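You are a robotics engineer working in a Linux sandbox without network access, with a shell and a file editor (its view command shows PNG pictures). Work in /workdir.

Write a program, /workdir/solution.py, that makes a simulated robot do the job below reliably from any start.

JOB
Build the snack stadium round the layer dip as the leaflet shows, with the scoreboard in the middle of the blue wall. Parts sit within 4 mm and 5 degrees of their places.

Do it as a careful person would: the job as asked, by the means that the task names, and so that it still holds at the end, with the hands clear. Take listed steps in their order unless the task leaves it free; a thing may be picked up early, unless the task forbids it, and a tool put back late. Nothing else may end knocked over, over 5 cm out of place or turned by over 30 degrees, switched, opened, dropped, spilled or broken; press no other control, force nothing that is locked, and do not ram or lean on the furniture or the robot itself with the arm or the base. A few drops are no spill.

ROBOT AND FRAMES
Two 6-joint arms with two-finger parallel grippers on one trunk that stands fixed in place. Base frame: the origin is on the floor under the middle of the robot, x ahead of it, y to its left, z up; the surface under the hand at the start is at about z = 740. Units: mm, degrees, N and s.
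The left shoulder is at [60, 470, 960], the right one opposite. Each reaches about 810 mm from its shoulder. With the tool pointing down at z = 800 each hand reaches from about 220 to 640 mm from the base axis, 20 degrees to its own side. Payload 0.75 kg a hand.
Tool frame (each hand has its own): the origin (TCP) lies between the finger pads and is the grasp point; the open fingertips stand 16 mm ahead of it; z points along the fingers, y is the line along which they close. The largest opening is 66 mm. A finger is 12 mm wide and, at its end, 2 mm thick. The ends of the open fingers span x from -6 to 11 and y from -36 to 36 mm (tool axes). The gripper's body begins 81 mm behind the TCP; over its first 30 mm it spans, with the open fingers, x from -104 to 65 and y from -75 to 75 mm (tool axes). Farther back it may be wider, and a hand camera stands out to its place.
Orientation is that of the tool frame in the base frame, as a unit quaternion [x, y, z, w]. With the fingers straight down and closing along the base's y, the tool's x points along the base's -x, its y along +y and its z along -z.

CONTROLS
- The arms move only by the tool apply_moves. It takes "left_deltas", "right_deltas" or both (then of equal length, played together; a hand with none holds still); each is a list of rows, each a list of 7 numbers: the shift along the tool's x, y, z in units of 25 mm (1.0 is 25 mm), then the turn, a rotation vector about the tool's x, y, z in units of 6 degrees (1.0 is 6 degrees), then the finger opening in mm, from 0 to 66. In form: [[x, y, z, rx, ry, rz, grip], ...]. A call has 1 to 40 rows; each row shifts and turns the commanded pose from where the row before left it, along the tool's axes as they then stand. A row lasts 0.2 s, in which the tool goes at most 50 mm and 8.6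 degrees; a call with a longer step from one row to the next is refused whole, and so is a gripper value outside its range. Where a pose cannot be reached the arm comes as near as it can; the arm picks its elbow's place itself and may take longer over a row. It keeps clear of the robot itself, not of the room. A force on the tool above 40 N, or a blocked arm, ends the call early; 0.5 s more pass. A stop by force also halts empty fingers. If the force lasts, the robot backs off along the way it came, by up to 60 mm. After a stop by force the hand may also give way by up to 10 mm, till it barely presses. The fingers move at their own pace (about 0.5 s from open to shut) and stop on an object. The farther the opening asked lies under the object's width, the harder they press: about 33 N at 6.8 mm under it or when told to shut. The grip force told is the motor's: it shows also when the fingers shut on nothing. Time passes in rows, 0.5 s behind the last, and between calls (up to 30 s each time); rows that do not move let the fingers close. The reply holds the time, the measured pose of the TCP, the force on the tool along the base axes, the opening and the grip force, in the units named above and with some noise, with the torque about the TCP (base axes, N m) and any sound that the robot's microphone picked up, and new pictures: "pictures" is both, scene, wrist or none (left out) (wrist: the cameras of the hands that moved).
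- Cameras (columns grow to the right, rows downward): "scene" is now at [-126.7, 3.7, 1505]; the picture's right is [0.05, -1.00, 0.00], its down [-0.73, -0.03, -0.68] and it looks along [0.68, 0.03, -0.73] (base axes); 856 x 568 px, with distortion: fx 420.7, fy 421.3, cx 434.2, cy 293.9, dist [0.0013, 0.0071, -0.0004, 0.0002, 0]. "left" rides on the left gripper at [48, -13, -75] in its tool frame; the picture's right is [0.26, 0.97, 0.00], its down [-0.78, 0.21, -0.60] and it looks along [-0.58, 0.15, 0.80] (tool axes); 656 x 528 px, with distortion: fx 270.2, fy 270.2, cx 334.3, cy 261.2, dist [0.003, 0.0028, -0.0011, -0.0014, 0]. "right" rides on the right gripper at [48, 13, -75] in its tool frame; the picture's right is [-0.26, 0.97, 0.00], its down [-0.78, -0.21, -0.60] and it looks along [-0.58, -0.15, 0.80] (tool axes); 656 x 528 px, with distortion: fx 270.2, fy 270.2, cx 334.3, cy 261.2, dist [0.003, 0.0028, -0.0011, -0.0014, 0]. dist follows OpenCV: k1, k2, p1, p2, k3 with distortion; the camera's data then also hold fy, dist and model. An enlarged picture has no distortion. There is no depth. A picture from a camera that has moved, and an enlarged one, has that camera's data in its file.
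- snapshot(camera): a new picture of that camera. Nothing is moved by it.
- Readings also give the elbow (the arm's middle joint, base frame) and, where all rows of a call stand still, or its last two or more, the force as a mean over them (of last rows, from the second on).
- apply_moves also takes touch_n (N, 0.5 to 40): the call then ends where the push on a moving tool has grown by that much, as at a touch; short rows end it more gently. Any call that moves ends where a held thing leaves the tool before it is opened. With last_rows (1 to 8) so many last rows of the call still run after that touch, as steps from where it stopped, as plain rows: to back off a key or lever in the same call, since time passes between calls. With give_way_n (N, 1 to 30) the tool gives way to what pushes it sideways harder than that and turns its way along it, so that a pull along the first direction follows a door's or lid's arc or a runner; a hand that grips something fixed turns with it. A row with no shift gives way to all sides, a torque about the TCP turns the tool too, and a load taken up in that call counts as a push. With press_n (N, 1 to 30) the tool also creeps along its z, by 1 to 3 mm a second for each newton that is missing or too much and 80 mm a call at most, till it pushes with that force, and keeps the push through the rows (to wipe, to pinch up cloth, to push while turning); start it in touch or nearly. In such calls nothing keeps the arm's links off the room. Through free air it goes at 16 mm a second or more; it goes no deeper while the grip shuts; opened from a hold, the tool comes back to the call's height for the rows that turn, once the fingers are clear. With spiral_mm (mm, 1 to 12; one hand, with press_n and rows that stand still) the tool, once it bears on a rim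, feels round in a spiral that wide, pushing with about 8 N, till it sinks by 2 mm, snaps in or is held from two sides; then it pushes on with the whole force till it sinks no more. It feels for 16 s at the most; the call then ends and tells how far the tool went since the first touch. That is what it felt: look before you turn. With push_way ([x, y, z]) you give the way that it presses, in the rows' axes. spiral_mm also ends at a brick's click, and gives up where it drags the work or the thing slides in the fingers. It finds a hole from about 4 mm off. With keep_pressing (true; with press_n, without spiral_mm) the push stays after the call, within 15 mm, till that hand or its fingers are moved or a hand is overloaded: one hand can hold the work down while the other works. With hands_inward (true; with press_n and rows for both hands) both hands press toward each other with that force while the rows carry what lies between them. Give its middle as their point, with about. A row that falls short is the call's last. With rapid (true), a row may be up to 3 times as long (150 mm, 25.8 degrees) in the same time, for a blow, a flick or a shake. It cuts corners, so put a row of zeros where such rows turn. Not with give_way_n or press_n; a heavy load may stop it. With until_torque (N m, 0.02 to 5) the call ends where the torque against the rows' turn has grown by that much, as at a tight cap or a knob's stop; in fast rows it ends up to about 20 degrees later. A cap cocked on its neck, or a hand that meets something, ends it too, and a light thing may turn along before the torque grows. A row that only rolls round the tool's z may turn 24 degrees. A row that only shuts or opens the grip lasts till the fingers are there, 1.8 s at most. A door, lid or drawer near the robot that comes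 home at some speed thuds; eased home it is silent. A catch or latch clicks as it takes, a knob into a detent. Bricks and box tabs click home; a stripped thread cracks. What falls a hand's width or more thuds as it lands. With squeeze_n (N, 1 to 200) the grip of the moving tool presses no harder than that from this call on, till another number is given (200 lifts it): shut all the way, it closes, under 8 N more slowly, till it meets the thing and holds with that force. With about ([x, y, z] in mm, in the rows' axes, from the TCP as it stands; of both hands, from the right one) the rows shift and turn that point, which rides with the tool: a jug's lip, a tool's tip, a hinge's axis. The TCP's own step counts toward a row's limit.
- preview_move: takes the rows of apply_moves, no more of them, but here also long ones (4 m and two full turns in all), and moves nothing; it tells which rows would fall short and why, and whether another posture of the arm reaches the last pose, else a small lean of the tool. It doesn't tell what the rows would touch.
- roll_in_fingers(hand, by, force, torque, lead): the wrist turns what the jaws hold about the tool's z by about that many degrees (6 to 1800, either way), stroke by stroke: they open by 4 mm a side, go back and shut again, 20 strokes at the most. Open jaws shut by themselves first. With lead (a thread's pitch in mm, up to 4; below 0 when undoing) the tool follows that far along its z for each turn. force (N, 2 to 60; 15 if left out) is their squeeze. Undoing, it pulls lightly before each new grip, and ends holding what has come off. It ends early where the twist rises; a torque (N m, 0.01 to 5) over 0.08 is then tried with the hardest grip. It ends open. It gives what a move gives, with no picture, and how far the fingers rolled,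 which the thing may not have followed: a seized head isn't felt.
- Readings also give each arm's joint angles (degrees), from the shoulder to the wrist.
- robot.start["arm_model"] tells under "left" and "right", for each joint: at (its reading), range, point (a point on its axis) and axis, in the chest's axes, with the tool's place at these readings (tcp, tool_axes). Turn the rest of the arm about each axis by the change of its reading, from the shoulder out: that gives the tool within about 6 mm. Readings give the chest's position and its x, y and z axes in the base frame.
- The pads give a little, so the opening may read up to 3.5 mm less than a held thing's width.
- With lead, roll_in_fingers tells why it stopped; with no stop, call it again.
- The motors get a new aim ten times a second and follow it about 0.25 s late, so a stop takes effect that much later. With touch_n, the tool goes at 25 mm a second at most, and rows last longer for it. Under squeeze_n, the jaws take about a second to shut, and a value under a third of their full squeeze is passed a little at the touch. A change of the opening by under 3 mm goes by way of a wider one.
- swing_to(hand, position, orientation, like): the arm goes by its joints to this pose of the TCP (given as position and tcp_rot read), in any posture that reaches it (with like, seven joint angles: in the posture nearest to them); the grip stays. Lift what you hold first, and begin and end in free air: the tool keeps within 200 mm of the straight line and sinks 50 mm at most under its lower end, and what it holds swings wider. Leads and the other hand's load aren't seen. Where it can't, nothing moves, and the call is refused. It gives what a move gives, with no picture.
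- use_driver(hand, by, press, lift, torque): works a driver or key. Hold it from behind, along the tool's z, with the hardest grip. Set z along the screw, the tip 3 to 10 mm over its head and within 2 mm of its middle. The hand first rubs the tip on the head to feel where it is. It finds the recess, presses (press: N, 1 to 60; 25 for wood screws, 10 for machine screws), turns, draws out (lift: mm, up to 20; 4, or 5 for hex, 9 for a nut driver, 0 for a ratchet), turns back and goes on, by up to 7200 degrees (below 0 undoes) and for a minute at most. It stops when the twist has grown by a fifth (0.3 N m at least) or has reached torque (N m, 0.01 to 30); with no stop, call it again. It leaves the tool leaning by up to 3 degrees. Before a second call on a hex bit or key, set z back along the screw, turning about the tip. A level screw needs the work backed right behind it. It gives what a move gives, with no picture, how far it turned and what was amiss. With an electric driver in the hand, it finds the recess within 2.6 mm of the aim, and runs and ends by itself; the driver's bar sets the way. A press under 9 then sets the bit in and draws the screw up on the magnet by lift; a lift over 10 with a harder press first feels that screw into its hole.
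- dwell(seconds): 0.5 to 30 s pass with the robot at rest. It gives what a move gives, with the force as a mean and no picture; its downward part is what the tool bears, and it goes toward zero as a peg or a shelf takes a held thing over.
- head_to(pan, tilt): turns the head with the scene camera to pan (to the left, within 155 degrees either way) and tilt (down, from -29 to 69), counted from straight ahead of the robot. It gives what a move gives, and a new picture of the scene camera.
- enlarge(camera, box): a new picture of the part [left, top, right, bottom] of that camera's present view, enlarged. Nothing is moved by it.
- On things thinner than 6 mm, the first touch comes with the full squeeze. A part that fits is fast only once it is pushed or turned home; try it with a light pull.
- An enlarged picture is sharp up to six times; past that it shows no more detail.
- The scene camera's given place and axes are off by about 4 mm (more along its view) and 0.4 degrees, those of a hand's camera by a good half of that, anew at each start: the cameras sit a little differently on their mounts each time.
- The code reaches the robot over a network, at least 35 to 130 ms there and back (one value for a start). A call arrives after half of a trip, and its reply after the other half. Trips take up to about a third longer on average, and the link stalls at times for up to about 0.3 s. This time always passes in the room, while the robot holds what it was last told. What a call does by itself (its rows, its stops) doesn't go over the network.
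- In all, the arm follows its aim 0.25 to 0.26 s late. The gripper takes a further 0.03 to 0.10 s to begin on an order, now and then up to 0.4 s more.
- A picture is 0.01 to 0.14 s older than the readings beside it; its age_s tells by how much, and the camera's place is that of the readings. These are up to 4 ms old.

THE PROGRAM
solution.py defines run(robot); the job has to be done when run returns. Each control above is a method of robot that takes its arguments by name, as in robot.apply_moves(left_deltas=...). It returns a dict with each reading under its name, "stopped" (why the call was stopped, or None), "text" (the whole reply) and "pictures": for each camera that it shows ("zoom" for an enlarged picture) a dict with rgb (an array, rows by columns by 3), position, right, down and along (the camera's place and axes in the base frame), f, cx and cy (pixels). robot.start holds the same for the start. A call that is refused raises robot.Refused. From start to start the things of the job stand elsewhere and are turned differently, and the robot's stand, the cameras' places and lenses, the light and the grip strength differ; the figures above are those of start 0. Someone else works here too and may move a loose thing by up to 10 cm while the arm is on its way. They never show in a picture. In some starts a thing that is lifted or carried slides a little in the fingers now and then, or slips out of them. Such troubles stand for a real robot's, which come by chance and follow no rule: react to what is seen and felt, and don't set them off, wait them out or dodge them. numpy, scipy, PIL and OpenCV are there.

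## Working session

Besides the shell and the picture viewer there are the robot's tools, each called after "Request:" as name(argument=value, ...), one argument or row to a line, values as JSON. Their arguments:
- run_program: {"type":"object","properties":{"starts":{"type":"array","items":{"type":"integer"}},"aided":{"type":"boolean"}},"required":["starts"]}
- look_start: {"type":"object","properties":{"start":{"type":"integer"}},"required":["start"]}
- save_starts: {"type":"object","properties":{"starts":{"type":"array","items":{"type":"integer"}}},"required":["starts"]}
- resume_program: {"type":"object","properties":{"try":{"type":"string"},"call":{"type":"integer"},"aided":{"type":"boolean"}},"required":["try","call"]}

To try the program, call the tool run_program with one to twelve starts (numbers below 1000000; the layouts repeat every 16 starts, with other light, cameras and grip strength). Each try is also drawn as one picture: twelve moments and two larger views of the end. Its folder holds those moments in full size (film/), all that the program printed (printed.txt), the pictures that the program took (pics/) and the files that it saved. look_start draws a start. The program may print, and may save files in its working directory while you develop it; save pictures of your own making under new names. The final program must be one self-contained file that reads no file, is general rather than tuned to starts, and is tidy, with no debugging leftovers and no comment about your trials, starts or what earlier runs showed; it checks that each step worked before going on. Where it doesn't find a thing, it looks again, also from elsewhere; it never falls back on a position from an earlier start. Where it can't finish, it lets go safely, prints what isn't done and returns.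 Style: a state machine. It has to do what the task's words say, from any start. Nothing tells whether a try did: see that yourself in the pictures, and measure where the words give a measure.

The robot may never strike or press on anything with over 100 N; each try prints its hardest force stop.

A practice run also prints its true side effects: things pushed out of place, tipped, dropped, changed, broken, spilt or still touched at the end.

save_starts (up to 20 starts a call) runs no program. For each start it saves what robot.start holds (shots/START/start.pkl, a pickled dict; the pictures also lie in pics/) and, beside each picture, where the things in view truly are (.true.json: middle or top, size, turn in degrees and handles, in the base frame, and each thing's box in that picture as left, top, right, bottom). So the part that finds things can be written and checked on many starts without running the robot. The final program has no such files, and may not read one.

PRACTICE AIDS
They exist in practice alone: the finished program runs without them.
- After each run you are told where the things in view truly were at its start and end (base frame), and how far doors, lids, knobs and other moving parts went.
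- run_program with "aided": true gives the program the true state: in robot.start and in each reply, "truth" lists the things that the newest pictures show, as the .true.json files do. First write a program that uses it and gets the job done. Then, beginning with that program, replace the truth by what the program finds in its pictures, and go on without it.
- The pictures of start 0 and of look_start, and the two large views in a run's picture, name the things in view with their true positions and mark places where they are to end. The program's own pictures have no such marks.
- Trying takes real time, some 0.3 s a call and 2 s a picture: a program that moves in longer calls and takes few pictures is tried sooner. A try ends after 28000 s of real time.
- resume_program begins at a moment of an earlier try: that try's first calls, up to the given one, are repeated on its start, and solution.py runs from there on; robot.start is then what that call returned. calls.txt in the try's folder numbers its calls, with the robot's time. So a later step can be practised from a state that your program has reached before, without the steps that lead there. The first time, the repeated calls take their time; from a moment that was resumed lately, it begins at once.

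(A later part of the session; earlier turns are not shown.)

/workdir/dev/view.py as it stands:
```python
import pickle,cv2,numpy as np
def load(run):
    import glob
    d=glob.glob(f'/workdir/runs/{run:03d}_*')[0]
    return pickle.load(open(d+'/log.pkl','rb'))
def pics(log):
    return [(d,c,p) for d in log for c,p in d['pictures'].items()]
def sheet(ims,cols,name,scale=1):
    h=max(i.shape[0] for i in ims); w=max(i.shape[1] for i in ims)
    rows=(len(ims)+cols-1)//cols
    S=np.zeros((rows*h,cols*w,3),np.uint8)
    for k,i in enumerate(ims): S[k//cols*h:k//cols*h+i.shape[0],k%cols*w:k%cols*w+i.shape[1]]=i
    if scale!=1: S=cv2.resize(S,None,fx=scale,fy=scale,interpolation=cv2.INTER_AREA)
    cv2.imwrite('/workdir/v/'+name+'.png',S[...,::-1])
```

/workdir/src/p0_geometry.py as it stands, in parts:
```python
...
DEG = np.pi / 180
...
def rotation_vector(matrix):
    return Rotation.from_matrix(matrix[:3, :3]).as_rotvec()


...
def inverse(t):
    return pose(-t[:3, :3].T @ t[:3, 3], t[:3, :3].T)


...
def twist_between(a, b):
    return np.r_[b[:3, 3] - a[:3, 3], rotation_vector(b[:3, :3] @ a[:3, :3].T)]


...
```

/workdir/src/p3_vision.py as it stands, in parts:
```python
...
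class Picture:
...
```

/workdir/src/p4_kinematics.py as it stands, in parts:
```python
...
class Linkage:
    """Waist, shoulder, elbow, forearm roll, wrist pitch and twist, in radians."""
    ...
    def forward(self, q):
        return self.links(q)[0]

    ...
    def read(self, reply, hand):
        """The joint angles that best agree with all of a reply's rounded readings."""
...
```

```bash
cd /workdir/dev; cat > a5.py <<'E'
exec(open('lib.py').read())
ex=pickle.load(open('../runs/007_start0/extra.pkl','rb'))
lag=ex['lag']
print(len(lag))
np.set_printoptions(precision=2,suppress=True,linewidth=220,floatmode='fixed',sign=' ')
prev={}
for i,(h,aims,q0,q,load,t,F,r) in enumerate(lag):
    if 62<=i<100 and h in prev:
        print(i,h[0],len(aims),'%.1f'%t,'daim',(aims[-1]-prev[h])/DEG,'dq',(q-q0)/DEG,'lag',(aims[-1]-q)/DEG)
    prev[h]=aims[-1]
E
python3 a5.py
```

```text
184
62 r 3 194.5 daim [ 0.05  0.14  0.05  0.16  0.39 -0.47] dq [ 0.04  0.35  0.04  0.18  0.51 -0.44] lag [ 0.00 -0.25 -0.15  0.04 -0.11 -0.08]
63 r 3 195.7 daim [ 0.00 -1.55  0.00 -0.19 -0.25  0.16] dq [ 0.08 -0.33  0.13 -0.01 -0.31  0.20] lag [-0.07 -1.48 -0.28 -0.14 -0.05 -0.12]
64 r 2 196.7 daim [-0.26  1.35 -0.76 -0.09 -0.06  0.00] dq [-0.00 -0.02 -0.13 -0.08  0.01 -0.09] lag [-0.33 -0.12 -0.91 -0.15 -0.12 -0.03]
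65 r 3 197.8 daim [-0.18  0.29 -0.20  0.00  0.00  0.00] dq [-0.04  0.16 -0.19 -0.01 -0.01  0.03] lag [-0.48  0.01 -0.92 -0.14 -0.11 -0.06]
66 r 2 198.8 daim [-0.13  0.11  0.00  0.00  0.00  0.00] dq [-0.21  0.05 -0.05 -0.11  0.02  0.10] lag [-0.40  0.06 -0.86 -0.03 -0.14 -0.15]
67 r 2 199.8 daim [ 0.48  0.05  0.76  0.22  0.00 -0.04] dq [ 0.05  0.10  0.02  0.31 -0.04  0.07] lag [ 0.03  0.01 -0.12 -0.12 -0.09 -0.26]
68 r 3 201.0 daim [ 0.02 -1.54  0.03 -0.19  0.02 -0.26] dq [ 0.15 -0.01  0.03 -0.29  0.01 -0.26] lag [-0.10 -1.52 -0.13 -0.03 -0.08 -0.26]
69 r 3 202.1 daim [-0.53 -0.14  0.16  0.03  0.00  0.00] dq [-0.27 -0.05  0.10  0.02  0.03 -0.12] lag [-0.37 -1.61 -0.06 -0.02 -0.12 -0.15]
70 r 2 203.1 daim [ 0.30 -0.09  0.07  0.10 -0.11  0.12] dq [ 0.05 -0.05  0.03  0.00  0.00  0.33] lag [-0.11 -1.64 -0.02  0.08 -0.24 -0.36]
71 r 3 204.3 daim [ 0.17  1.85  0.31  0.10 -0.61  0.00] dq [ 0.15  0.48  0.37  0.05 -0.82 -0.26] lag [-0.09 -0.27 -0.08  0.13 -0.03 -0.09]
72 r 3 205.4 daim [ 0.02 -1.66 -0.90  0.05  0.23 -0.06] dq [ 0.02  0.02 -0.57  0.03  0.41  0.01] lag [-0.09 -1.95 -0.41  0.15 -0.20 -0.16]
73 r 3 206.6 daim [ 0.00 -0.32  0.84  0.00  0.02  0.28] dq [-0.01 -0.49  0.29  0.19 -0.01 -0.10] lag [-0.09 -1.78  0.13 -0.04 -0.17  0.22]
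74 r 3 207.8 daim [ 0.00  1.69  0.21 -0.16 -0.19  0.38] dq [ 0.01  0.35  0.04 -0.15 -0.11  0.73] lag [-0.09 -0.44  0.30 -0.04 -0.25 -0.13]
75 r 3 209.0 daim [ 0.10 -1.66 -0.94  0.00  0.56 -0.46] dq [-0.01 -0.50 -0.05  0.05  0.32 -0.43] lag [ 0.02 -1.59 -0.59 -0.09 -0.02 -0.16]
76 r 2 209.9 daim [ 0.13  1.34 -0.18 -0.01  0.18  0.13] dq [ 0.06 -0.03  0.03  0.02  0.31  0.02] lag [ 0.08 -0.23 -0.80 -0.12 -0.15 -0.05]
77 r 3 211.1 daim [ 0.05  0.23 -0.23 -0.12 -0.23  0.00] dq [ 0.09  0.24 -0.36 -0.11  0.03  0.00] lag [ 0.03 -0.24 -0.67 -0.14 -0.41 -0.06]
78 r 2 212.1 daim [-0.45 -1.38  1.12  0.00 -0.20  0.00] dq [-0.15 -0.01  0.44 -0.01 -0.34 -0.11] lag [-0.26 -1.61  0.01 -0.13 -0.27  0.06]
79 r 20 216.7 daim [-70.09 -28.17  -5.89  -1.37  35.47 -48.20] dq [-70.35 -28.46  -5.77  -1.52  35.22 -48.08] lag [ 0.00 -1.31 -0.11  0.02 -0.02 -0.06]
80 l 20 221.2 daim [-60.78  36.69 -14.53   6.10 -57.73 -46.76] dq [-60.67  36.19 -15.90   6.32 -56.89 -46.67] lag [ 0.33 -0.43  0.04 -0.27 -0.46  0.18]
81 l 4 222.6 daim [ 0.57 -1.35  0.07 -0.08 -0.06  0.30] dq [ 0.72 -0.02  0.29 -0.41 -0.21  0.69] lag [ 0.18 -1.77 -0.18  0.07 -0.31 -0.21]
82 l 4 224.0 daim [-0.11 -0.27 -1.39 -0.12  0.75 -0.02] dq [ 0.13 -0.16 -0.81 -0.19  0.62 -0.09] lag [-0.06 -1.88 -0.76  0.14 -0.18 -0.14]
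83 l 3 225.1 daim [-0.40 -0.11  1.17  0.44 -0.62 -0.32] dq [-0.27 -0.01 -0.00 -0.00 -0.00 -0.03] lag [-0.20 -1.99  0.41  0.59 -0.80 -0.44]
84 l 3 226.3 daim [-0.12 -0.12  0.50  0.45 -0.50 -0.37] dq [-0.19 -0.02  0.68  0.97 -0.71 -0.81] lag [-0.12 -2.09  0.23  0.06 -0.59  0.00]
85 l 5 227.9 daim [ 0.37  2.65  2.04 -0.08 -2.97 -0.11] dq [-0.01  1.05  1.89  0.07 -2.86 -0.23] lag [ 0.26 -0.49  0.37 -0.09 -0.70  0.12]
86 l 2 228.8 daim [ 0.10 -1.67  0.14 -0.21 -0.11 -0.20] dq [ 0.18 -0.00  0.01 -0.27 -0.05 -0.06] lag [ 0.18 -2.16  0.50 -0.03 -0.77 -0.02]
87 l 3 230.0 daim [-0.40 -0.08  0.15  0.26 -0.06  0.27] dq [ 0.02 -0.01 -0.02 -0.27  0.00  0.52] lag [-0.24 -2.23  0.67  0.49 -0.83 -0.27]
88 l 2 231.0 daim [-0.13 -0.05  0.17  0.41 -0.11  0.06] dq [-0.36 -0.14  0.67  1.09 -0.53 -0.32] lag [-0.02 -2.14  0.17 -0.19 -0.41  0.11]
89 l 4 232.3 daim [ 0.49  1.91 -1.84 -0.63  0.83 -0.28] dq [ 0.31  0.26 -0.92 -0.69  0.43 -0.19] lag [ 0.16 -0.50 -0.75 -0.13  0.00  0.02]
90 l 3 233.5 daim [-0.20  0.00  1.04 -0.10  0.16  0.37] dq [-0.05  0.03  0.78 -0.43 -0.01  0.49] lag [ 0.01 -0.52 -0.49  0.20  0.16 -0.11]
91 l 4 234.9 daim [ 0.17 -1.65 -0.94  0.16  0.17  0.06] dq [ 0.06 -0.06 -0.47  0.12  0.24  0.13] lag [ 0.12 -2.11 -0.96  0.25  0.09 -0.18]
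92 l 3 236.1 daim [-0.14  1.64 -0.21  0.22 -0.57 -0.41] dq [-0.01 -0.02 -0.01  0.32 -0.53 -0.20] lag [-0.02 -0.45 -1.17  0.14  0.05 -0.39]
93 l 3 237.2 daim [-0.13  0.16 -0.39  0.00  0.57 -0.28] dq [-0.05  0.01 -0.31  0.09  0.21 -0.81] lag [-0.10 -0.30 -1.24  0.05  0.41  0.14]
94 l 3 238.4 daim [-0.08  0.13 -0.04  0.07  0.32  0.28] dq [-0.05  0.07 -0.20  0.21  0.42  0.49] lag [-0.12 -0.25 -1.08 -0.08  0.31 -0.07]
95 l 3 239.6 daim [-0.03  0.06  0.92 -0.36 -0.36  0.00] dq [-0.20  0.15  0.01 -0.25  0.18 -0.14] lag [ 0.05 -0.34 -0.18 -0.20 -0.24  0.08]
96 l 3 240.7 daim [ 0.24 -1.87  0.13 -0.08 -0.32  0.04] dq [ 0.02 -0.15  0.10  0.03 -0.20 -0.06] lag [ 0.27 -2.06 -0.15 -0.30 -0.36  0.18]
97 l 4 242.1 daim [ 0.20 -0.03  0.78  0.00 -0.74  0.21] dq [ 0.16  0.00  0.27 -0.06 -0.52  0.24] lag [ 0.32 -2.09  0.36 -0.24 -0.59  0.15]
98 l 3 243.3 daim [ 0.04 -0.06  0.50  0.00 -0.22  0.00] dq [ 0.11 -0.03  0.55 -0.02 -0.49  0.08] lag [ 0.25 -2.11  0.31 -0.22 -0.32  0.07]
99 l 3 244.4 daim [-0.27  0.00 -1.44  0.41  0.89 -0.10] dq [-0.02 -0.07 -0.74  0.41  0.73 -0.09] lag [ 0.01 -2.04 -0.39 -0.23 -0.15  0.05]
```

```bash
cd /workdir/dev; cat > a6.py <<'E'
exec(open('lib.py').read())
st,log=load(4)
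print(log[3].keys() if isinstance(log[3],dict) else type(log[3]))
d=[x for x in log if 'right' in x['pictures']][0]
print({k:v for k,v in d.items() if k not in('pictures','truth','text')})
print({k:v for k,v in d['pictures']['right'].items() if k!='rgb'})
E
python3 a6.py; cat explib.py | head -45; cat e3.py
```

```text
dict_keys(['stopped', 'text', 'time', 'left_position', 'left_tcp_rot', 'left_wrist_force', 'left_moment', 'left_gripper_width', 'left_grip_force', 'left_joint angles', 'left_elbow', 'right_position', 'right_tcp_rot', 'right_wrist_force', 'right_moment', 'right_gripper_width', 'right_grip_force', 'right_joint angles', 'right_elbow', "right joints allow a turn about the tool's z of", 'chest position', 'chest axes', 'head pan, tilt', 'taken', '4.28 times; it has an f, cx and cy of its own', 'tag', 'cmd', 'pictures'])
{'stopped': None, 'time': 10.8, 'left_position': [327.9, 640.1, 1094.0], 'left_tcp_rot': [-0.001, 1.0, -0.008, 0.003], 'left_wrist_force': [-4.3, -3.4, -4.6], 'left_mean force': [-4.45, -3.12, -4.5], 'left_moment': [0.18, -0.16, 0.02], 'left_gripper_width': 66.0, 'left_grip_force': 0.2, 'left_joint angles': [-33.0, -7.6, 0.0, 92.1, 0.9, 95.7, -32.8], 'left_elbow': [75.9, 480.9, 1265.1], 'right_position': [436.3, -149.2, 899.4], 'right_tcp_rot': [-0.001, 1.0, 0.002, -0.005], 'right_wrist_force': [-11.2, -10.2, -0.4], 'right_mean force': [-10.52, -8.74, -0.27], 'right_moment': [-0.17, 0.34, 0.0], 'right_gripper_width': 66.0, 'right_grip_force': 0.1, 'right_joint angles': [40.3, 31.6, 0.0, 74.9, 0.6, 73.9, 40.0], 'right_elbow': [219.1, -336.1, 1184.0], "right joints allow a turn about the tool's z of": [130.0, -210.0], 'chest position': [-0.1, -0.1, 960.0], 'chest axes': [[1.0, 0.0, 0.0], [0.0, 1.0, 0.0], [0.0, 0.0, 1.0]], 'head pan, tilt': [2.7, 47.2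], 'taken': '', 'tag': 'w', 'cmd': {'left': (array([ 330.,  640., 1100.]), array([[-1.,  0.,  0.],
       [ 0.,  1.,  0.],
       [ 0.,  0., -1.]])), 'right': (array([ 440., -150.,  900.]), array([[-1.,  0.,  0.],
       [ 0.,  1.,  0.],
       [ 0.,  0., -1.]]))}}
{'position': array([ 388.9, -136.5,  975.1]), 'right': array([ 0.25,  0.97, -0.  ]), 'down': array([ 0.78, -0.21,  0.59]), 'along': array([ 0.57, -0.15, -0.81]), 'f': 270.2, 'cx': 334.3, 'cy': 261.2, 'fy': 270.2, 'dist': array([ 0.,  0., -0., -0.,  0.]), 'model': 'radial', 'age_s': 0.029}
import numpy as np, json, pickle, time
from scipy.spatial.transform import Rotation as Rot
np.set_printoptions(precision=2,suppress=True,linewidth=200)
def rows_to(p0,R0,p1,R1,grip,step=40,rstep=8):
    rv=Rot.from_matrix(R0.T@R1).as_rotvec()
    n=int(max(1,np.ceil(np.linalg.norm(p1-p0)/step),np.ceil(np.degrees(np.linalg.norm(rv))/rstep)))
    rows=[];R=R0
    for i in range(n):
        d=R.T@((p1-p0)/n)
        rows.append([float(x) for x in list(d/25)+list(np.degrees(rv/n)/6)+[grip]])
        R=R@Rot.from_rotvec(rv/n).as_matrix()
    return rows
def pose(r,h):
    return np.array(r[h+'_position']),Rot.from_quat(r[h+'_tcp_rot']).as_matrix()
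def down(yaw,tilt=0,roll=0):
    return Rot.from_euler('z',yaw,degrees=True).as_matrix()@Rot.from_euler('y',-tilt,degrees=True).as_matrix()@Rot.from_euler('x',roll,degrees=True).as_matrix()@np.diag([-1.,1,-1])
def proj(c,P):
    d=np.array(P)-c['position']
    return c['cx']+c['f']*d@c['right']/(d@c['along']), c['cy']+c['f']*d@c['down']/(d@c['along'])
class B:
    def __init__(s,robot):
        s.robot=robot; s.r=robot.start; s.cmd={h:pose(s.r,h) for h in('left','right')}; s.g={'left':66,'right':66}; s.log=[]
    def keep(s,r,tag):
        s.r=r
        d={k:v for k,v in r.items() if k!='pictures'}; d['tag']=tag; d['cmd']=dict(s.cmd)
        d['pictures']={k:dict(v) for k,v in r.get('pictures',{}).items()}
        s.log.append(d)
    def go(s,h,p,R=None,g=None,tag='',hold=0,step=40,**kw):
        p=np.array(p,float); R=s.cmd[h][1] if R is None else R
        if g is not None: s.g[h]=g
        rows=rows_to(*s.cmd[h],p,R,s.g[h],step=step)+[[0]*6+[s.g[h]]]*hold
        r=s.robot.apply_moves(**{h+'_deltas':rows},**kw); s.cmd[h]=(p,R); s.keep(r,tag)
        q,Q=pose(r,h)
        print(tag,h,'t',r['time'],'cmd',p,'err',q-p,np.degrees(Rot.from_matrix(Q@R.T).as_rotvec()),'F',r[h+'_wrist_force'],'q',r[h+'_joint angles'],'w',r[h+'_gripper_width'],r['stopped'] or '')
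        return r
    def snap(s,c,tag=''):
        r=s.robot.snapshot(camera=c); s.keep({**s.r,**r},tag); return r['pictures'][c]
    def zoom(s,c,box,tag=''):
        r=s.robot.enlarge(camera=c,box=[int(b) for b in box]); s.keep({**s.r,**r},tag); return r['pictures']['zoom']
    def save(s):
        pickle.dump((s.robot.start,s.log),open('log.pkl','wb'))
import pickle
def run(robot):
    H=('left','right'); K={h:Linkage(robot.start,h) for h in H}
    q={h:K[h].read(robot.start,h) for h in H}; cmd={h:K[h].home for h in H}
    log=[]; rng=np.random.default_rng(1)
    def send(goal,n,hold=0,tag=''):
        kw={}
        for h in H:
            rows=[]
            for i in range(1,n+1):
                T=K[h].forward(q[h]+(goal[h]-q[h])*i/n); rows.append(row_between(cmd[h],T,66)); cmd[h]=T
            kw[h+'_deltas']=rows+[[0]*6+[66]]*hold; q[h]=goal[h]
        r=robot.apply_moves(**kw)
        log.append((tag,r['time'],n,hold,{h:(q[h].copy(),K[h].read(r,h),r[h+'_wrist_force'],r[h+'_moment']) for h in H}))
        if r['stopped']: print(r['stopped'])
    for pl,pr,tilt in (((380,200,960),(400,-200,900),0),((560,150,960),(590,-130,880),25),((300,400,920),(330,-380,900),0)):
        home={'left':K['left'].solve(pose(pl,tool_turn(-20,tilt))),'right':K['right'].solve(pose(pr,tool_turn(20,tilt)))}
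        send(home,20,tag='go')
        off=np.zeros(6); d=np.ones(6)
        for i in range(130):
            flip=rng.random(6)<0.12
            d=np.where(flip,-d,d); d=np.where(abs(off)>2.5,-np.sign(off),d)
            size=[0.1,0.25,0.6,1.2][(i//33)%4]
            off=off+d*size*rng.uniform(0.5,1.5,6)*(rng.random()>0.08)*[.6,1.3,1,1,1,1]
            send({h:home[h]+off*DEG for h in H},1,tag='walk')
        for k in range(2):
            T={h:K[h].forward(home[h]) for h in H}
            send({h:K[h].solve(shifted(T[h],Z*30)) for h in H},4,tag='up')
            for z in np.arange(27,-10,-3.): send({h:K[h].solve(shifted(T[h],Z*z)) for h in H},1+k*2,tag='down')
    pickle.dump((robot.start,log),open('log.pkl','wb'))
```

```bash
cd /workdir/dev; cat > a6.py <<'E'
exec(open('lib.py').read())
st,log=load(4)
np.set_printoptions(precision=3,suppress=True,linewidth=220,floatmode='fixed',sign=' ')
K={h:Linkage(st,h) for h in('left','right')}
last=None
for d in log[2:16]:
    if 'left_position' in d: print(d['time'],d['left_position'],d['left_tcp_rot'],d['left_joint angles'],d['left_elbow'],K['left'].read(d,'left')/DEG)
for d in log[2:30]:
    if 'right' in d['pictures']:
        c=d['pictures']['right'];print(repr(c['position']),c['right'].tolist());
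        pic=Picture(c);q=K['right'].read(d,'right');M=inverse(K['right'].forward(q))@pic.told
        print('   ',M[:3,3],rotation_vector(M)/DEG)
print(log[3]['text'])
E
python3 a6.py | cut -c1-220 | awk 'NR<=14 || (NR<=34) || /time/'
```

```text
6.2 [327.7, 639.8, 1093.6] [-0.001, 1.0, -0.008, 0.003] [-32.9, -7.6, 0.0, 92.3, 0.9, 95.7, -32.8] [76.0, 480.0, 1265.0] [32.955 -7.604 92.247 -0.909 95.629 32.782]
6.2 [327.7, 639.8, 1093.6] [-0.001, 1.0, -0.008, 0.003] [-32.9, -7.6, 0.0, 92.3, 0.9, 95.7, -32.8] [76.0, 480.0, 1265.0] [32.955 -7.604 92.247 -0.909 95.629 32.782]
9.1 [327.8, 640.0, 1093.9] [-0.001, 1.0, -0.008, 0.003] [-33.0, -7.6, 0.0, 92.2, 0.9, 95.7, -32.8] [75.9, 480.9, 1265.1] [32.995 -7.585 92.169 -0.927 95.653 32.797]
10.8 [327.9, 640.1, 1094.0] [-0.001, 1.0, -0.008, 0.003] [-33.0, -7.6, 0.0, 92.1, 0.9, 95.7, -32.8] [75.9, 480.9, 1265.1] [32.998 -7.558 92.114 -0.925 95.671 32.798]
10.8 [327.9, 640.1, 1094.0] [-0.001, 1.0, -0.008, 0.003] [-33.0, -7.6, 0.0, 92.1, 0.9, 95.7, -32.8] [75.9, 480.9, 1265.1] [32.998 -7.558 92.114 -0.925 95.671 32.798]
12.3 [328.0, 640.1, 1094.1] [-0.001, 1.0, -0.008, 0.003] [-33.0, -7.6, 0.0, 92.1, 0.9, 95.8, -32.8] [75.9, 480.9, 1265.1] [32.993 -7.538 92.073 -0.928 95.717 32.795]
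12.3 [328.0, 640.1, 1094.1] [-0.001, 1.0, -0.008, 0.003] [-33.0, -7.6, 0.0, 92.1, 0.9, 95.8, -32.8] [75.9, 480.9, 1265.1] [32.993 -7.538 92.073 -0.928 95.717 32.795]
14.5 [327.8, 640.0, 1094.2] [-0.001, 1.0, -0.008, 0.003] [-33.0, -7.6, 0.0, 92.1, 0.9, 95.8, -32.8] [75.9, 480.9, 1265.1] [32.995 -7.566 92.084 -0.927 95.738 32.796]
14.5 [327.8, 640.0, 1094.2] [-0.001, 1.0, -0.008, 0.003] [-33.0, -7.6, 0.0, 92.1, 0.9, 95.8, -32.8] [75.9, 480.9, 1265.1] [32.995 -7.566 92.084 -0.927 95.738 32.796]
16.8 [327.9, 640.0, 1094.3] [-0.001, 1.0, -0.008, 0.003] [-33.0, -7.5, 0.0, 92.0, 0.9, 95.8, -32.8] [75.9, 480.9, 1265.1] [32.989 -7.517 92.015 -0.930 95.779 32.794]
16.8 [327.9, 640.0, 1094.3] [-0.001, 1.0, -0.008, 0.003] [-33.0, -7.5, 0.0, 92.0, 0.9, 95.8, -32.8] [75.9, 480.9, 1265.1] [32.989 -7.517 92.015 -0.930 95.779 32.794]
19.0 [327.9, 640.1, 1094.4] [-0.001, 1.0, -0.008, 0.003] [-33.0, -7.5, 0.0, 92.0, 0.9, 95.8, -32.8] [76.9, 481.0, 1265.0] [32.999 -7.519 92.000 -0.925 95.780 32.797]
19.0 [327.9, 640.1, 1094.4] [-0.001, 1.0, -0.008, 0.003] [-33.0, -7.5, 0.0, 92.0, 0.9, 95.8, -32.8] [76.9, 481.0, 1265.0] [32.999 -7.519 92.000 -0.925 95.780 32.797]
24.6 [328.0, 640.2, 1094.5] [-0.001, 1.0, -0.008, 0.003] [-33.0, -7.5, 0.0, 92.0, 1.0, 95.8, -32.9] [76.9, 481.0, 1265.0] [33.036 -7.512 91.979 -0.980 95.774 32.871]
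array([ 388.900, -136.500,  975.100]) [0.2536, 0.9673, -0.0]
    [ 48.069  13.057 -75.119] [-25.643 -33.384 100.732]
array([ 393.400, -133.000,  911.800]) [0.255, 0.9668, 0.0118]
    [ 47.798  13.082 -74.981] [-25.674 -33.403 100.709]
array([ 396.600, -172.800,  906.900]) [-0.5033, 0.864, 0.0129]
    [ 47.704  12.996 -75.129] [-25.686 -33.366 100.793]
array([ 426.800, -195.700,  905.900]) [-0.9656, 0.26, 0.0063]
    [ 47.595  12.891 -74.676] [-25.702 -33.313 100.724]
array([ 463.800, -191.400,  905.500]) [-0.868, -0.4966, -0.0002]
    [ 47.483  12.623 -75.244] [-25.744 -33.326 100.731]
array([ 415.300, -105.200,  906.500]) [0.8648, 0.502, 0.0021]
    [ 48.047  12.823 -75.006] [-25.650 -33.414 100.767]
array([ 452.400, -100.700,  906.300]) [0.9671, -0.2542, -0.0059]
    [ 47.977  12.577 -75.129] [-25.726 -33.418 100.734]
array([330.400, -86.700, 906.800]) [0.2454, 0.9666, 0.0729]
    [ 47.948  12.965 -75.486] [-25.736 -33.385 100.715]
array([435.500, -77.500, 905.200]) [-0.4987, 0.8668, 0.0]
    [ 47.548  13.087 -75.127] [-25.674 -33.343 100.786]
array([416.100, -97.700, 866.300]) [-0.5221, 0.8457, 0.1101]
    [ 47.426  13.066 -74.869] [-25.756 -33.370 100.765]
4.28 times; it has an f, cx and cy of its own
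```

```bash
cd /workdir/dev; cat > a7.py <<'E'
exec(open('lib.py').read())
st,log=pickle.load(open('../runs/005_start1/log.pkl','rb'))
W,Hh=1500,190
im=np.full((Hh*6,W,3),255,np.uint8)
h='right'
A=np.array([l[4][h][0] for l in log])/DEG;Q=np.array([l[4][h][1] for l in log])/DEG
sl=slice(1,68)
for j in range(6):
    a=A[sl,j];q=Q[sl,j];lo=min(a.min(),q.min());hi=max(a.max(),q.max());sc=(Hh-20)/(hi-lo)
    for v,c in((a,(255,0,0)),(q,(0,0,0))):
        pts=np.c_[20+np.arange(len(v))*22,Hh*(j+1)-10-(v-lo)*sc].astype(np.int32)
        cv2.polylines(im,[pts],False,c,1,cv2.LINE_AA)
        for p in pts: cv2.circle(im,tuple(map(int,p)),2,c,-1)
    cv2.putText(im,f'j{j} range {hi-lo:.2f}',(5,Hh*j+15),0,.5,(0,0,255))
sheet([im],1,'walk')
E
python3 a7.py
```

```text
(no output)
```

View /workdir/v/walk.png

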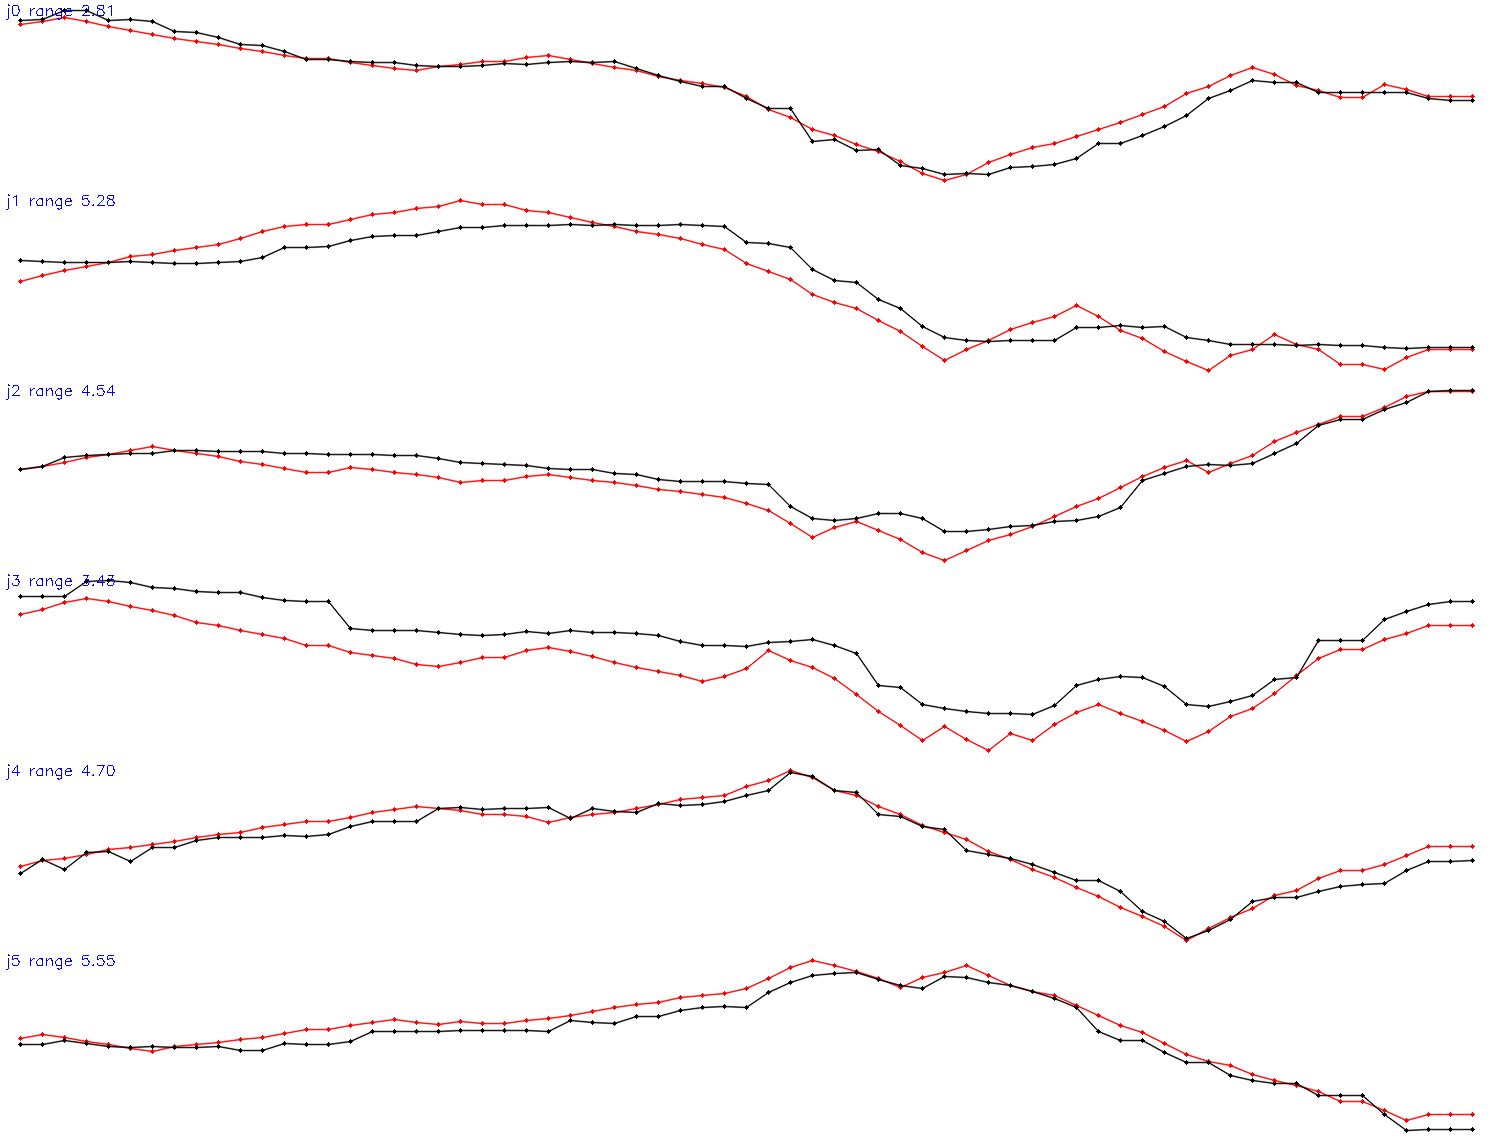

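```bash
cd /workdir/dev; cat > a5.py <<'E'
exec(open('lib.py').read())
np.set_printoptions(precision=2,suppress=True,linewidth=220,floatmode='fixed',sign=' ')
for s in (3,12,5):
  ex=pickle.load(open(f'../runs/007_start{s}/extra.pkl','rb'))
  prev={}
  for i,(h,aims,q0,q,load,t,F,r) in enumerate(ex['lag']):
    if h in prev and np.abs(aims-prev[h]).max()<1e-9 and i<70:
        print(s,i,h[0],len(aims),'%.1f'%t,'dq',(q-q0)/DEG,'lag',(aims[-1]-q)/DEG)
    prev[h]=aims[-1]
E
python3 a5.py; sed -n 60,70p ../runs/007_start0/calls.txt | cut -c1-200
```

```text
3 22 r 1 97.7 dq [ 0.01  0.00 -0.06 -0.02  0.03 -0.05] lag [-0.21 -1.62 -0.62  0.22  0.24 -0.17]
3 32 r 1 111.0 dq [ 0.01 -0.03  0.04  0.02 -0.01 -0.00] lag [-0.01 -1.35 -0.12  0.04  0.38  0.10]
3 33 r 3 112.6 dq [ 0.03 -0.03  0.11 -0.09  0.10  0.19] lag [-0.04 -1.32 -0.22  0.13  0.28 -0.10]
3 34 r 1 113.4 dq [-0.00 -0.01  0.00 -0.00  0.01  0.00] lag [-0.04 -1.31 -0.23  0.13  0.27 -0.10]
3 36 r 1 117.0 dq [-0.01 -0.03 -0.01 -0.00  0.02  0.01] lag [-0.17 -1.55 -0.80 -0.04  0.41  0.24]
3 43 r 1 129.1 dq [-0.01  0.01 -0.03 -0.01  0.00 -0.01] lag [-0.18 -0.41 -0.72  0.41 -0.04 -0.08]
3 46 r 1 133.3 dq [-0.01  0.03  0.02  0.06 -0.01 -0.03] lag [-0.11 -0.34 -0.21 -0.00  0.17 -0.07]
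3 53 r 1 139.1 dq [-0.00  0.01  0.01  0.06 -0.01 -0.03] lag [ 0.16 -0.03 -0.83  0.41  0.08 -0.33]
3 54 r 3 141.1 dq [ 0.01  0.01 -0.02 -0.22  0.09  0.18] lag [ 0.15 -0.03 -0.81  0.63 -0.01 -0.50]
3 56 r 1 144.1 dq [ 0.00 -0.02 -0.03 -0.03 -0.01 -0.05] lag [ 0.12 -1.93 -0.59 -0.12  0.02  0.50]
3 59 r 1 151.9 dq [-0.01  0.02  0.00  0.01  0.02 -0.01] lag [-0.14 -0.14 -0.10 -0.05 -0.39 -0.17]
3 69 r 1 166.2 dq [-0.00  0.01 -0.01 -0.00 -0.00 -0.00] lag [-0.10  2.33  0.56 -0.08  0.94 -0.43]
12 22 l 1 95.2 dq [ 0.00  0.02  0.01  0.00 -0.01  0.00] lag [ 0.01 -0.30 -0.07  0.16  0.06 -0.26]
12 25 l 1 99.9 dq [ 0.00  0.05  0.01  0.00 -0.01  0.00] lag [ 0.07 -0.44  0.17  0.55 -0.30 -0.75]
12 26 l 3 101.4 dq [ 0.04  0.01  0.09 -0.04 -0.31 -0.24] lag [ 0.03 -0.45  0.08  0.59  0.01 -0.51]
12 27 l 1 102.2 dq [ 0.00  0.00  0.00  0.00  0.00  0.00] lag [ 0.03 -0.45  0.08  0.59  0.01 -0.51]
12 29 l 1 106.1 dq [ 0.01 -0.01 -0.04  0.00  0.07  0.00] lag [ 0.02 -1.60 -0.66  0.02  0.22 -0.05]
12 36 l 1 118.8 dq [-0.00 -0.01 -0.02 -0.02  0.02  0.03] lag [-0.23 -1.90 -0.45  0.16 -0.04 -0.46]
12 46 l 1 131.5 dq [ 0.02  0.01 -0.01 -0.01  0.00  0.01] lag [ 0.24 -0.47 -0.66  0.03  0.38 -0.23]
12 53 l 1 137.2 dq [-0.01  0.00  0.01  0.01 -0.12 -0.02] lag [ 0.03  0.66  0.07  0.08 -0.17  0.40]
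12 54 l 3 139.6 dq [ 0.02 -0.03  0.02 -0.14 -0.17  0.30] lag [ 0.02  0.69  0.04  0.22 -0.00  0.10]
12 56 l 1 142.5 dq [ 0.00 -0.02 -0.02 -0.00  0.01 -0.00] lag [ 0.04 -1.94 -0.71 -0.11  0.07 -0.06]
12 59 l 1 149.8 dq [ 0.00  0.00  0.05  0.00 -0.04 -0.01] lag [-0.03 -0.37 -0.04  0.22 -0.21  0.13]
12 68 l 1 161.7 dq [-0.00 -0.01  0.00 -0.00  0.01  0.00] lag [-0.14 -1.76 -0.15  0.19  0.16 -0.22]
12 69 l 3 163.2 dq [-0.03 -0.05  0.04 -0.32 -0.04  0.09] lag [-0.11 -1.71 -0.19  0.51  0.20 -0.31]
5 22 l 1 98.0 dq [ 0.01 -0.02  0.02 -0.04 -0.04 -0.03] lag [-0.11 -1.04  0.13 -0.13  0.00  0.25]
5 31 l 1 110.4 dq [ 0.00 -0.00 -0.02  0.00 -0.00  0.00] lag [-0.07  0.10 -0.46 -0.24  0.58  0.02]
5 32 l 3 112.0 dq [-0.17  0.10 -0.05 -0.61  0.22  0.60] lag [ 0.10 -0.01 -0.41  0.37  0.36 -0.58]
5 33 l 1 112.9 dq [-0.00  0.00 -0.02 -0.02 -0.01  0.07] lag [ 0.10 -0.01 -0.39  0.39  0.37 -0.65]
5 35 l 1 117.4 dq [-0.00 -0.01 -0.03  0.01  0.00  0.00] lag [-0.01 -1.22 -0.58 -0.08  0.30  0.15]
5 36 l 15 121.2 dq [-0.02 -0.08 -0.12 -0.04  0.06 -0.03] lag [ 0.01 -1.14 -0.45 -0.04  0.24  0.17]
5 37 l 1 122.0 dq [ 0.01 -0.01 -0.02  0.00  0.01  0.00] lag [-0.01 -1.13 -0.43 -0.04  0.23  0.17]
5 44 l 1 134.3 dq [-0.00 -0.02  0.01  0.01  0.02  0.02] lag [-0.22 -1.74  0.16 -0.43 -0.62 -0.11]
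5 46 r 1 140.2 dq [ 0.01  0.01  0.02 -0.00 -0.00 -0.00] lag [ 0.30 -0.03 -0.23  0.22 -0.35 -0.05]
5 50 r 3 147.4 dq [-0.16 -0.02  0.08  0.32  0.02 -0.68] lag [ 0.05 -1.31 -0.38  0.39 -0.19  0.19]
5 51 r 1 148.2 dq [-0.01 -0.02  0.03  0.06  0.01 -0.02] lag [ 0.06 -1.29 -0.41  0.33 -0.20  0.21]
5 52 l 3 150.7 dq [-0.09 -0.30  0.18 -0.11 -0.06  0.26] lag [-0.13 -1.43 -0.01 -0.32 -0.56 -0.36]
5 54 r 1 153.8 dq [-0.02 -0.16  0.14  0.05 -0.02 -0.11] lag [ 0.08 -1.13 -0.55  0.28 -0.18  0.32]
5 56 r 15 162.4 dq [-0.05 -0.14  0.07 -0.05  0.03  0.00] lag [ 0.13 -0.99 -0.62  0.33 -0.21  0.32]
5 57 r 1 163.3 dq [-0.02 -0.01 -0.00  0.01  0.02 -0.00] lag [ 0.14 -0.98 -0.62  0.32 -0.23  0.32]
60 160.9 s apply_moves
61 162.1 s apply_moves
62 163.2 s apply_moves
63 164.4 s apply_moves
64 165.6 s apply_moves
65 166.5 s apply_moves
66 167.5 s apply_moves
67 168.7 s apply_moves
68 169.6 s apply_moves
69 170.6 s apply_moves
70 171.8 s apply_moves
```

```bash
cd /workdir/dev; cat > a7.py <<'E'
exec(open('lib.py').read())
np.set_printoptions(precision=2,suppress=True,linewidth=220,floatmode='fixed',sign=' ')
st,log=pickle.load(open('../runs/005_start1/log.pkl','rb'))
h='right';K=Linkage(st,h)
n=0
for l in log[:190]:
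    if l[0]=='down':
        a,q=l[4][h][:2];print(l[2],(a-q)/DEG,twist_between(K.forward(a),K.forward(q))*[1,1,1,57.3,57.3,57.3])
for s in (1,2):
 st,log=pickle.load(open(f'../runs/005_start{s}/log.pkl','rb'))
 for h in('left','right'):
  A=np.array([l[4][h][0] for l in log])/DEG;Q=np.array([l[4][h][1] for l in log])/DEG
  for lo,hi in((1,34),(34,67),(67,100),(100,131)):
    out=[]
    for j in range(6):
        e=[]
        for i in range(lo+4,hi):
            d=np.diff(A[i-4:i+1,j])
            if (d>0).all() or (d<0).all(): e.append((Q[i,j]-Q[i-1,j])-(A[i,j]-A[i-1,j]))
        out.append(np.std(e)/1.414)
    print(s,h,lo,np.array(out))
E
python3 a7.py
```

```text
1 [ 0.04 -0.62  0.02 -0.49 -0.33  0.05] [-1.92  0.12 -4.57 -0.21  1.01 -0.15]
1 [ 0.07 -0.38  0.21 -0.51 -0.24  0.07] [-0.68  0.90 -1.79  0.12  0.62 -0.18]
1 [ 0.07 -0.22  0.07 -0.48 -0.01  0.06] [-0.53  0.94 -1.31  0.25  0.41 -0.17]
1 [ 0.03  0.03  0.13 -0.48 -0.14  0.05] [-0.65  1.17  0.82  0.36  0.27 -0.15]
1 [ 0.05  0.25  0.07 -0.51 -0.05  0.06] [-0.49  1.25  2.23  0.54  0.08 -0.17]
1 [ 0.07  0.43  0.23 -0.49 -0.10  0.17] [ 0.30  1.59  4.35  0.70 -0.15 -0.08]
1 [ 0.04  0.66  0.37 -0.47 -0.25  0.16] [ 0.57  2.00  6.81  0.82 -0.34 -0.05]
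1 [ 0.04  0.65  0.31 -0.48 -0.20  0.27] [ 0.47  1.92  6.40  0.82 -0.31  0.04]
1 [ 0.05  0.80  0.23 -0.42 -0.28  0.26] [ 0.24  1.40  7.18  0.77 -0.35  0.05]
1 [ 0.05  0.83  0.11 -0.44 -0.12  0.27] [ 0.15  1.41  6.82  0.82 -0.39  0.05]
1 [ 0.06  0.76  0.26 -0.39 -0.23  0.27] [ 0.65  1.52  7.01  0.77 -0.40  0.05]
1 [ 0.05  0.62  0.44 -0.40 -0.30  0.27] [ 1.14  2.00  6.81  0.76 -0.37  0.05]
1 [ 0.06  0.71  0.32 -0.39 -0.23  0.27] [ 0.97  1.74  6.92  0.78 -0.40  0.04]
3 [ 0.05 -0.54 -0.10 -0.40 -0.24  0.25] [-1.95 -0.31 -4.61 -0.25  0.93  0.07]
3 [ 0.06 -0.32  0.09 -0.43 -0.09  0.26] [-0.61  0.74 -1.95  0.12  0.49  0.06]
3 [ 0.05 -0.11  0.08 -0.39 -0.13  0.26] [-0.64  0.61 -0.44  0.18  0.36  0.07]
3 [ 0.08  0.12 -0.01 -0.42 -0.14  0.23] [-0.82  0.32  0.84  0.29  0.26 -0.00]
3 [ 0.06  0.34 -0.21 -0.42  0.04  0.27] [-1.13  0.23  1.51  0.41  0.11  0.05]
3 [ 0.08  0.52  0.01 -0.39 -0.02  0.27] [-0.09  0.80  4.04  0.61 -0.18  0.05]
3 [ 0.06  0.70  0.04 -0.42 -0.05  0.26] [-0.05  1.11  5.55  0.73 -0.31  0.05]
3 [ 0.06  0.87  0.06 -0.40 -0.15  0.26] [-0.05  1.01  6.91  0.78 -0.39  0.05]
3 [ 0.06  0.74  0.14 -0.41 -0.17  0.27] [ 0.16  1.23  6.26  0.74 -0.32  0.05]
3 [ 0.06  0.73  0.27 -0.41 -0.28  0.27] [ 0.47  1.44  6.88  0.75 -0.33  0.04]
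3 [ 0.04  0.71  0.31 -0.40 -0.22  0.26] [ 0.74  1.79  6.87  0.78 -0.40  0.06]
3 [ 0.06  0.80  0.20 -0.39 -0.23  0.27] [ 0.47  1.34  7.01  0.76 -0.38  0.04]
3 [ 0.06  0.81  0.17 -0.40 -0.19  0.27] [ 0.43  1.40  6.93  0.77 -0.39  0.05]
1 left 1 [ 0.05  0.09  0.04  0.07  0.14  0.14]
1 left 34 [ 0.07  0.13  0.07  0.05  0.11  0.17]
1 left 67 [ 0.04  0.10  0.14  0.08  0.10  0.13]
1 left 100 [ 0.04  0.02  0.03   nan  0.13  0.15]
1 right 1 [ 0.03  0.08  0.05  0.03  0.09  0.08]
1 right 34 [ 0.06  0.12  0.13  0.17  0.13  0.13]
1 right 67 [ 0.12  0.13  0.14  0.10  0.22  0.14]
1 right 100 [ 0.10  0.08  0.00   nan  0.11  0.20]
2 left 1 [ 0.05  0.10  0.06  0.09  0.10  0.10]
2 left 34 [ 0.07  0.15  0.14  0.10  0.13  0.19]
2 left 67 [ 0.10  0.13  0.15  0.15  0.19  0.17]
2 left 100 [ 0.07  0.10  0.02   nan  0.21  0.13]
2 right 1 [ 0.05  0.09  0.04  0.08  0.11  0.10]
2 right 34 [ 0.06  0.11  0.12  0.12  0.11  0.14]
2 right 67 [ 0.07  0.12  0.17  0.09  0.15  0.15]
2 right 100 [ 0.06  0.09  0.09   nan  0.14  0.13]
numpy/_core/_methods.py:222: RuntimeWarning: Degrees of freedom <= 0 for slice
  ret = _var(a, axis=axis, dtype=dtype, out=out, ddof=ddof,
numpy/_core/_methods.py:180: RuntimeWarning: invalid value encountered in divide
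  arrmean = um.true_divide(arrmean, div, out=arrmean,
numpy/_core/_methods.py:214: RuntimeWarning: invalid value encountered in scalar divide
  ret = ret.dtype.type(ret / rcount)
```

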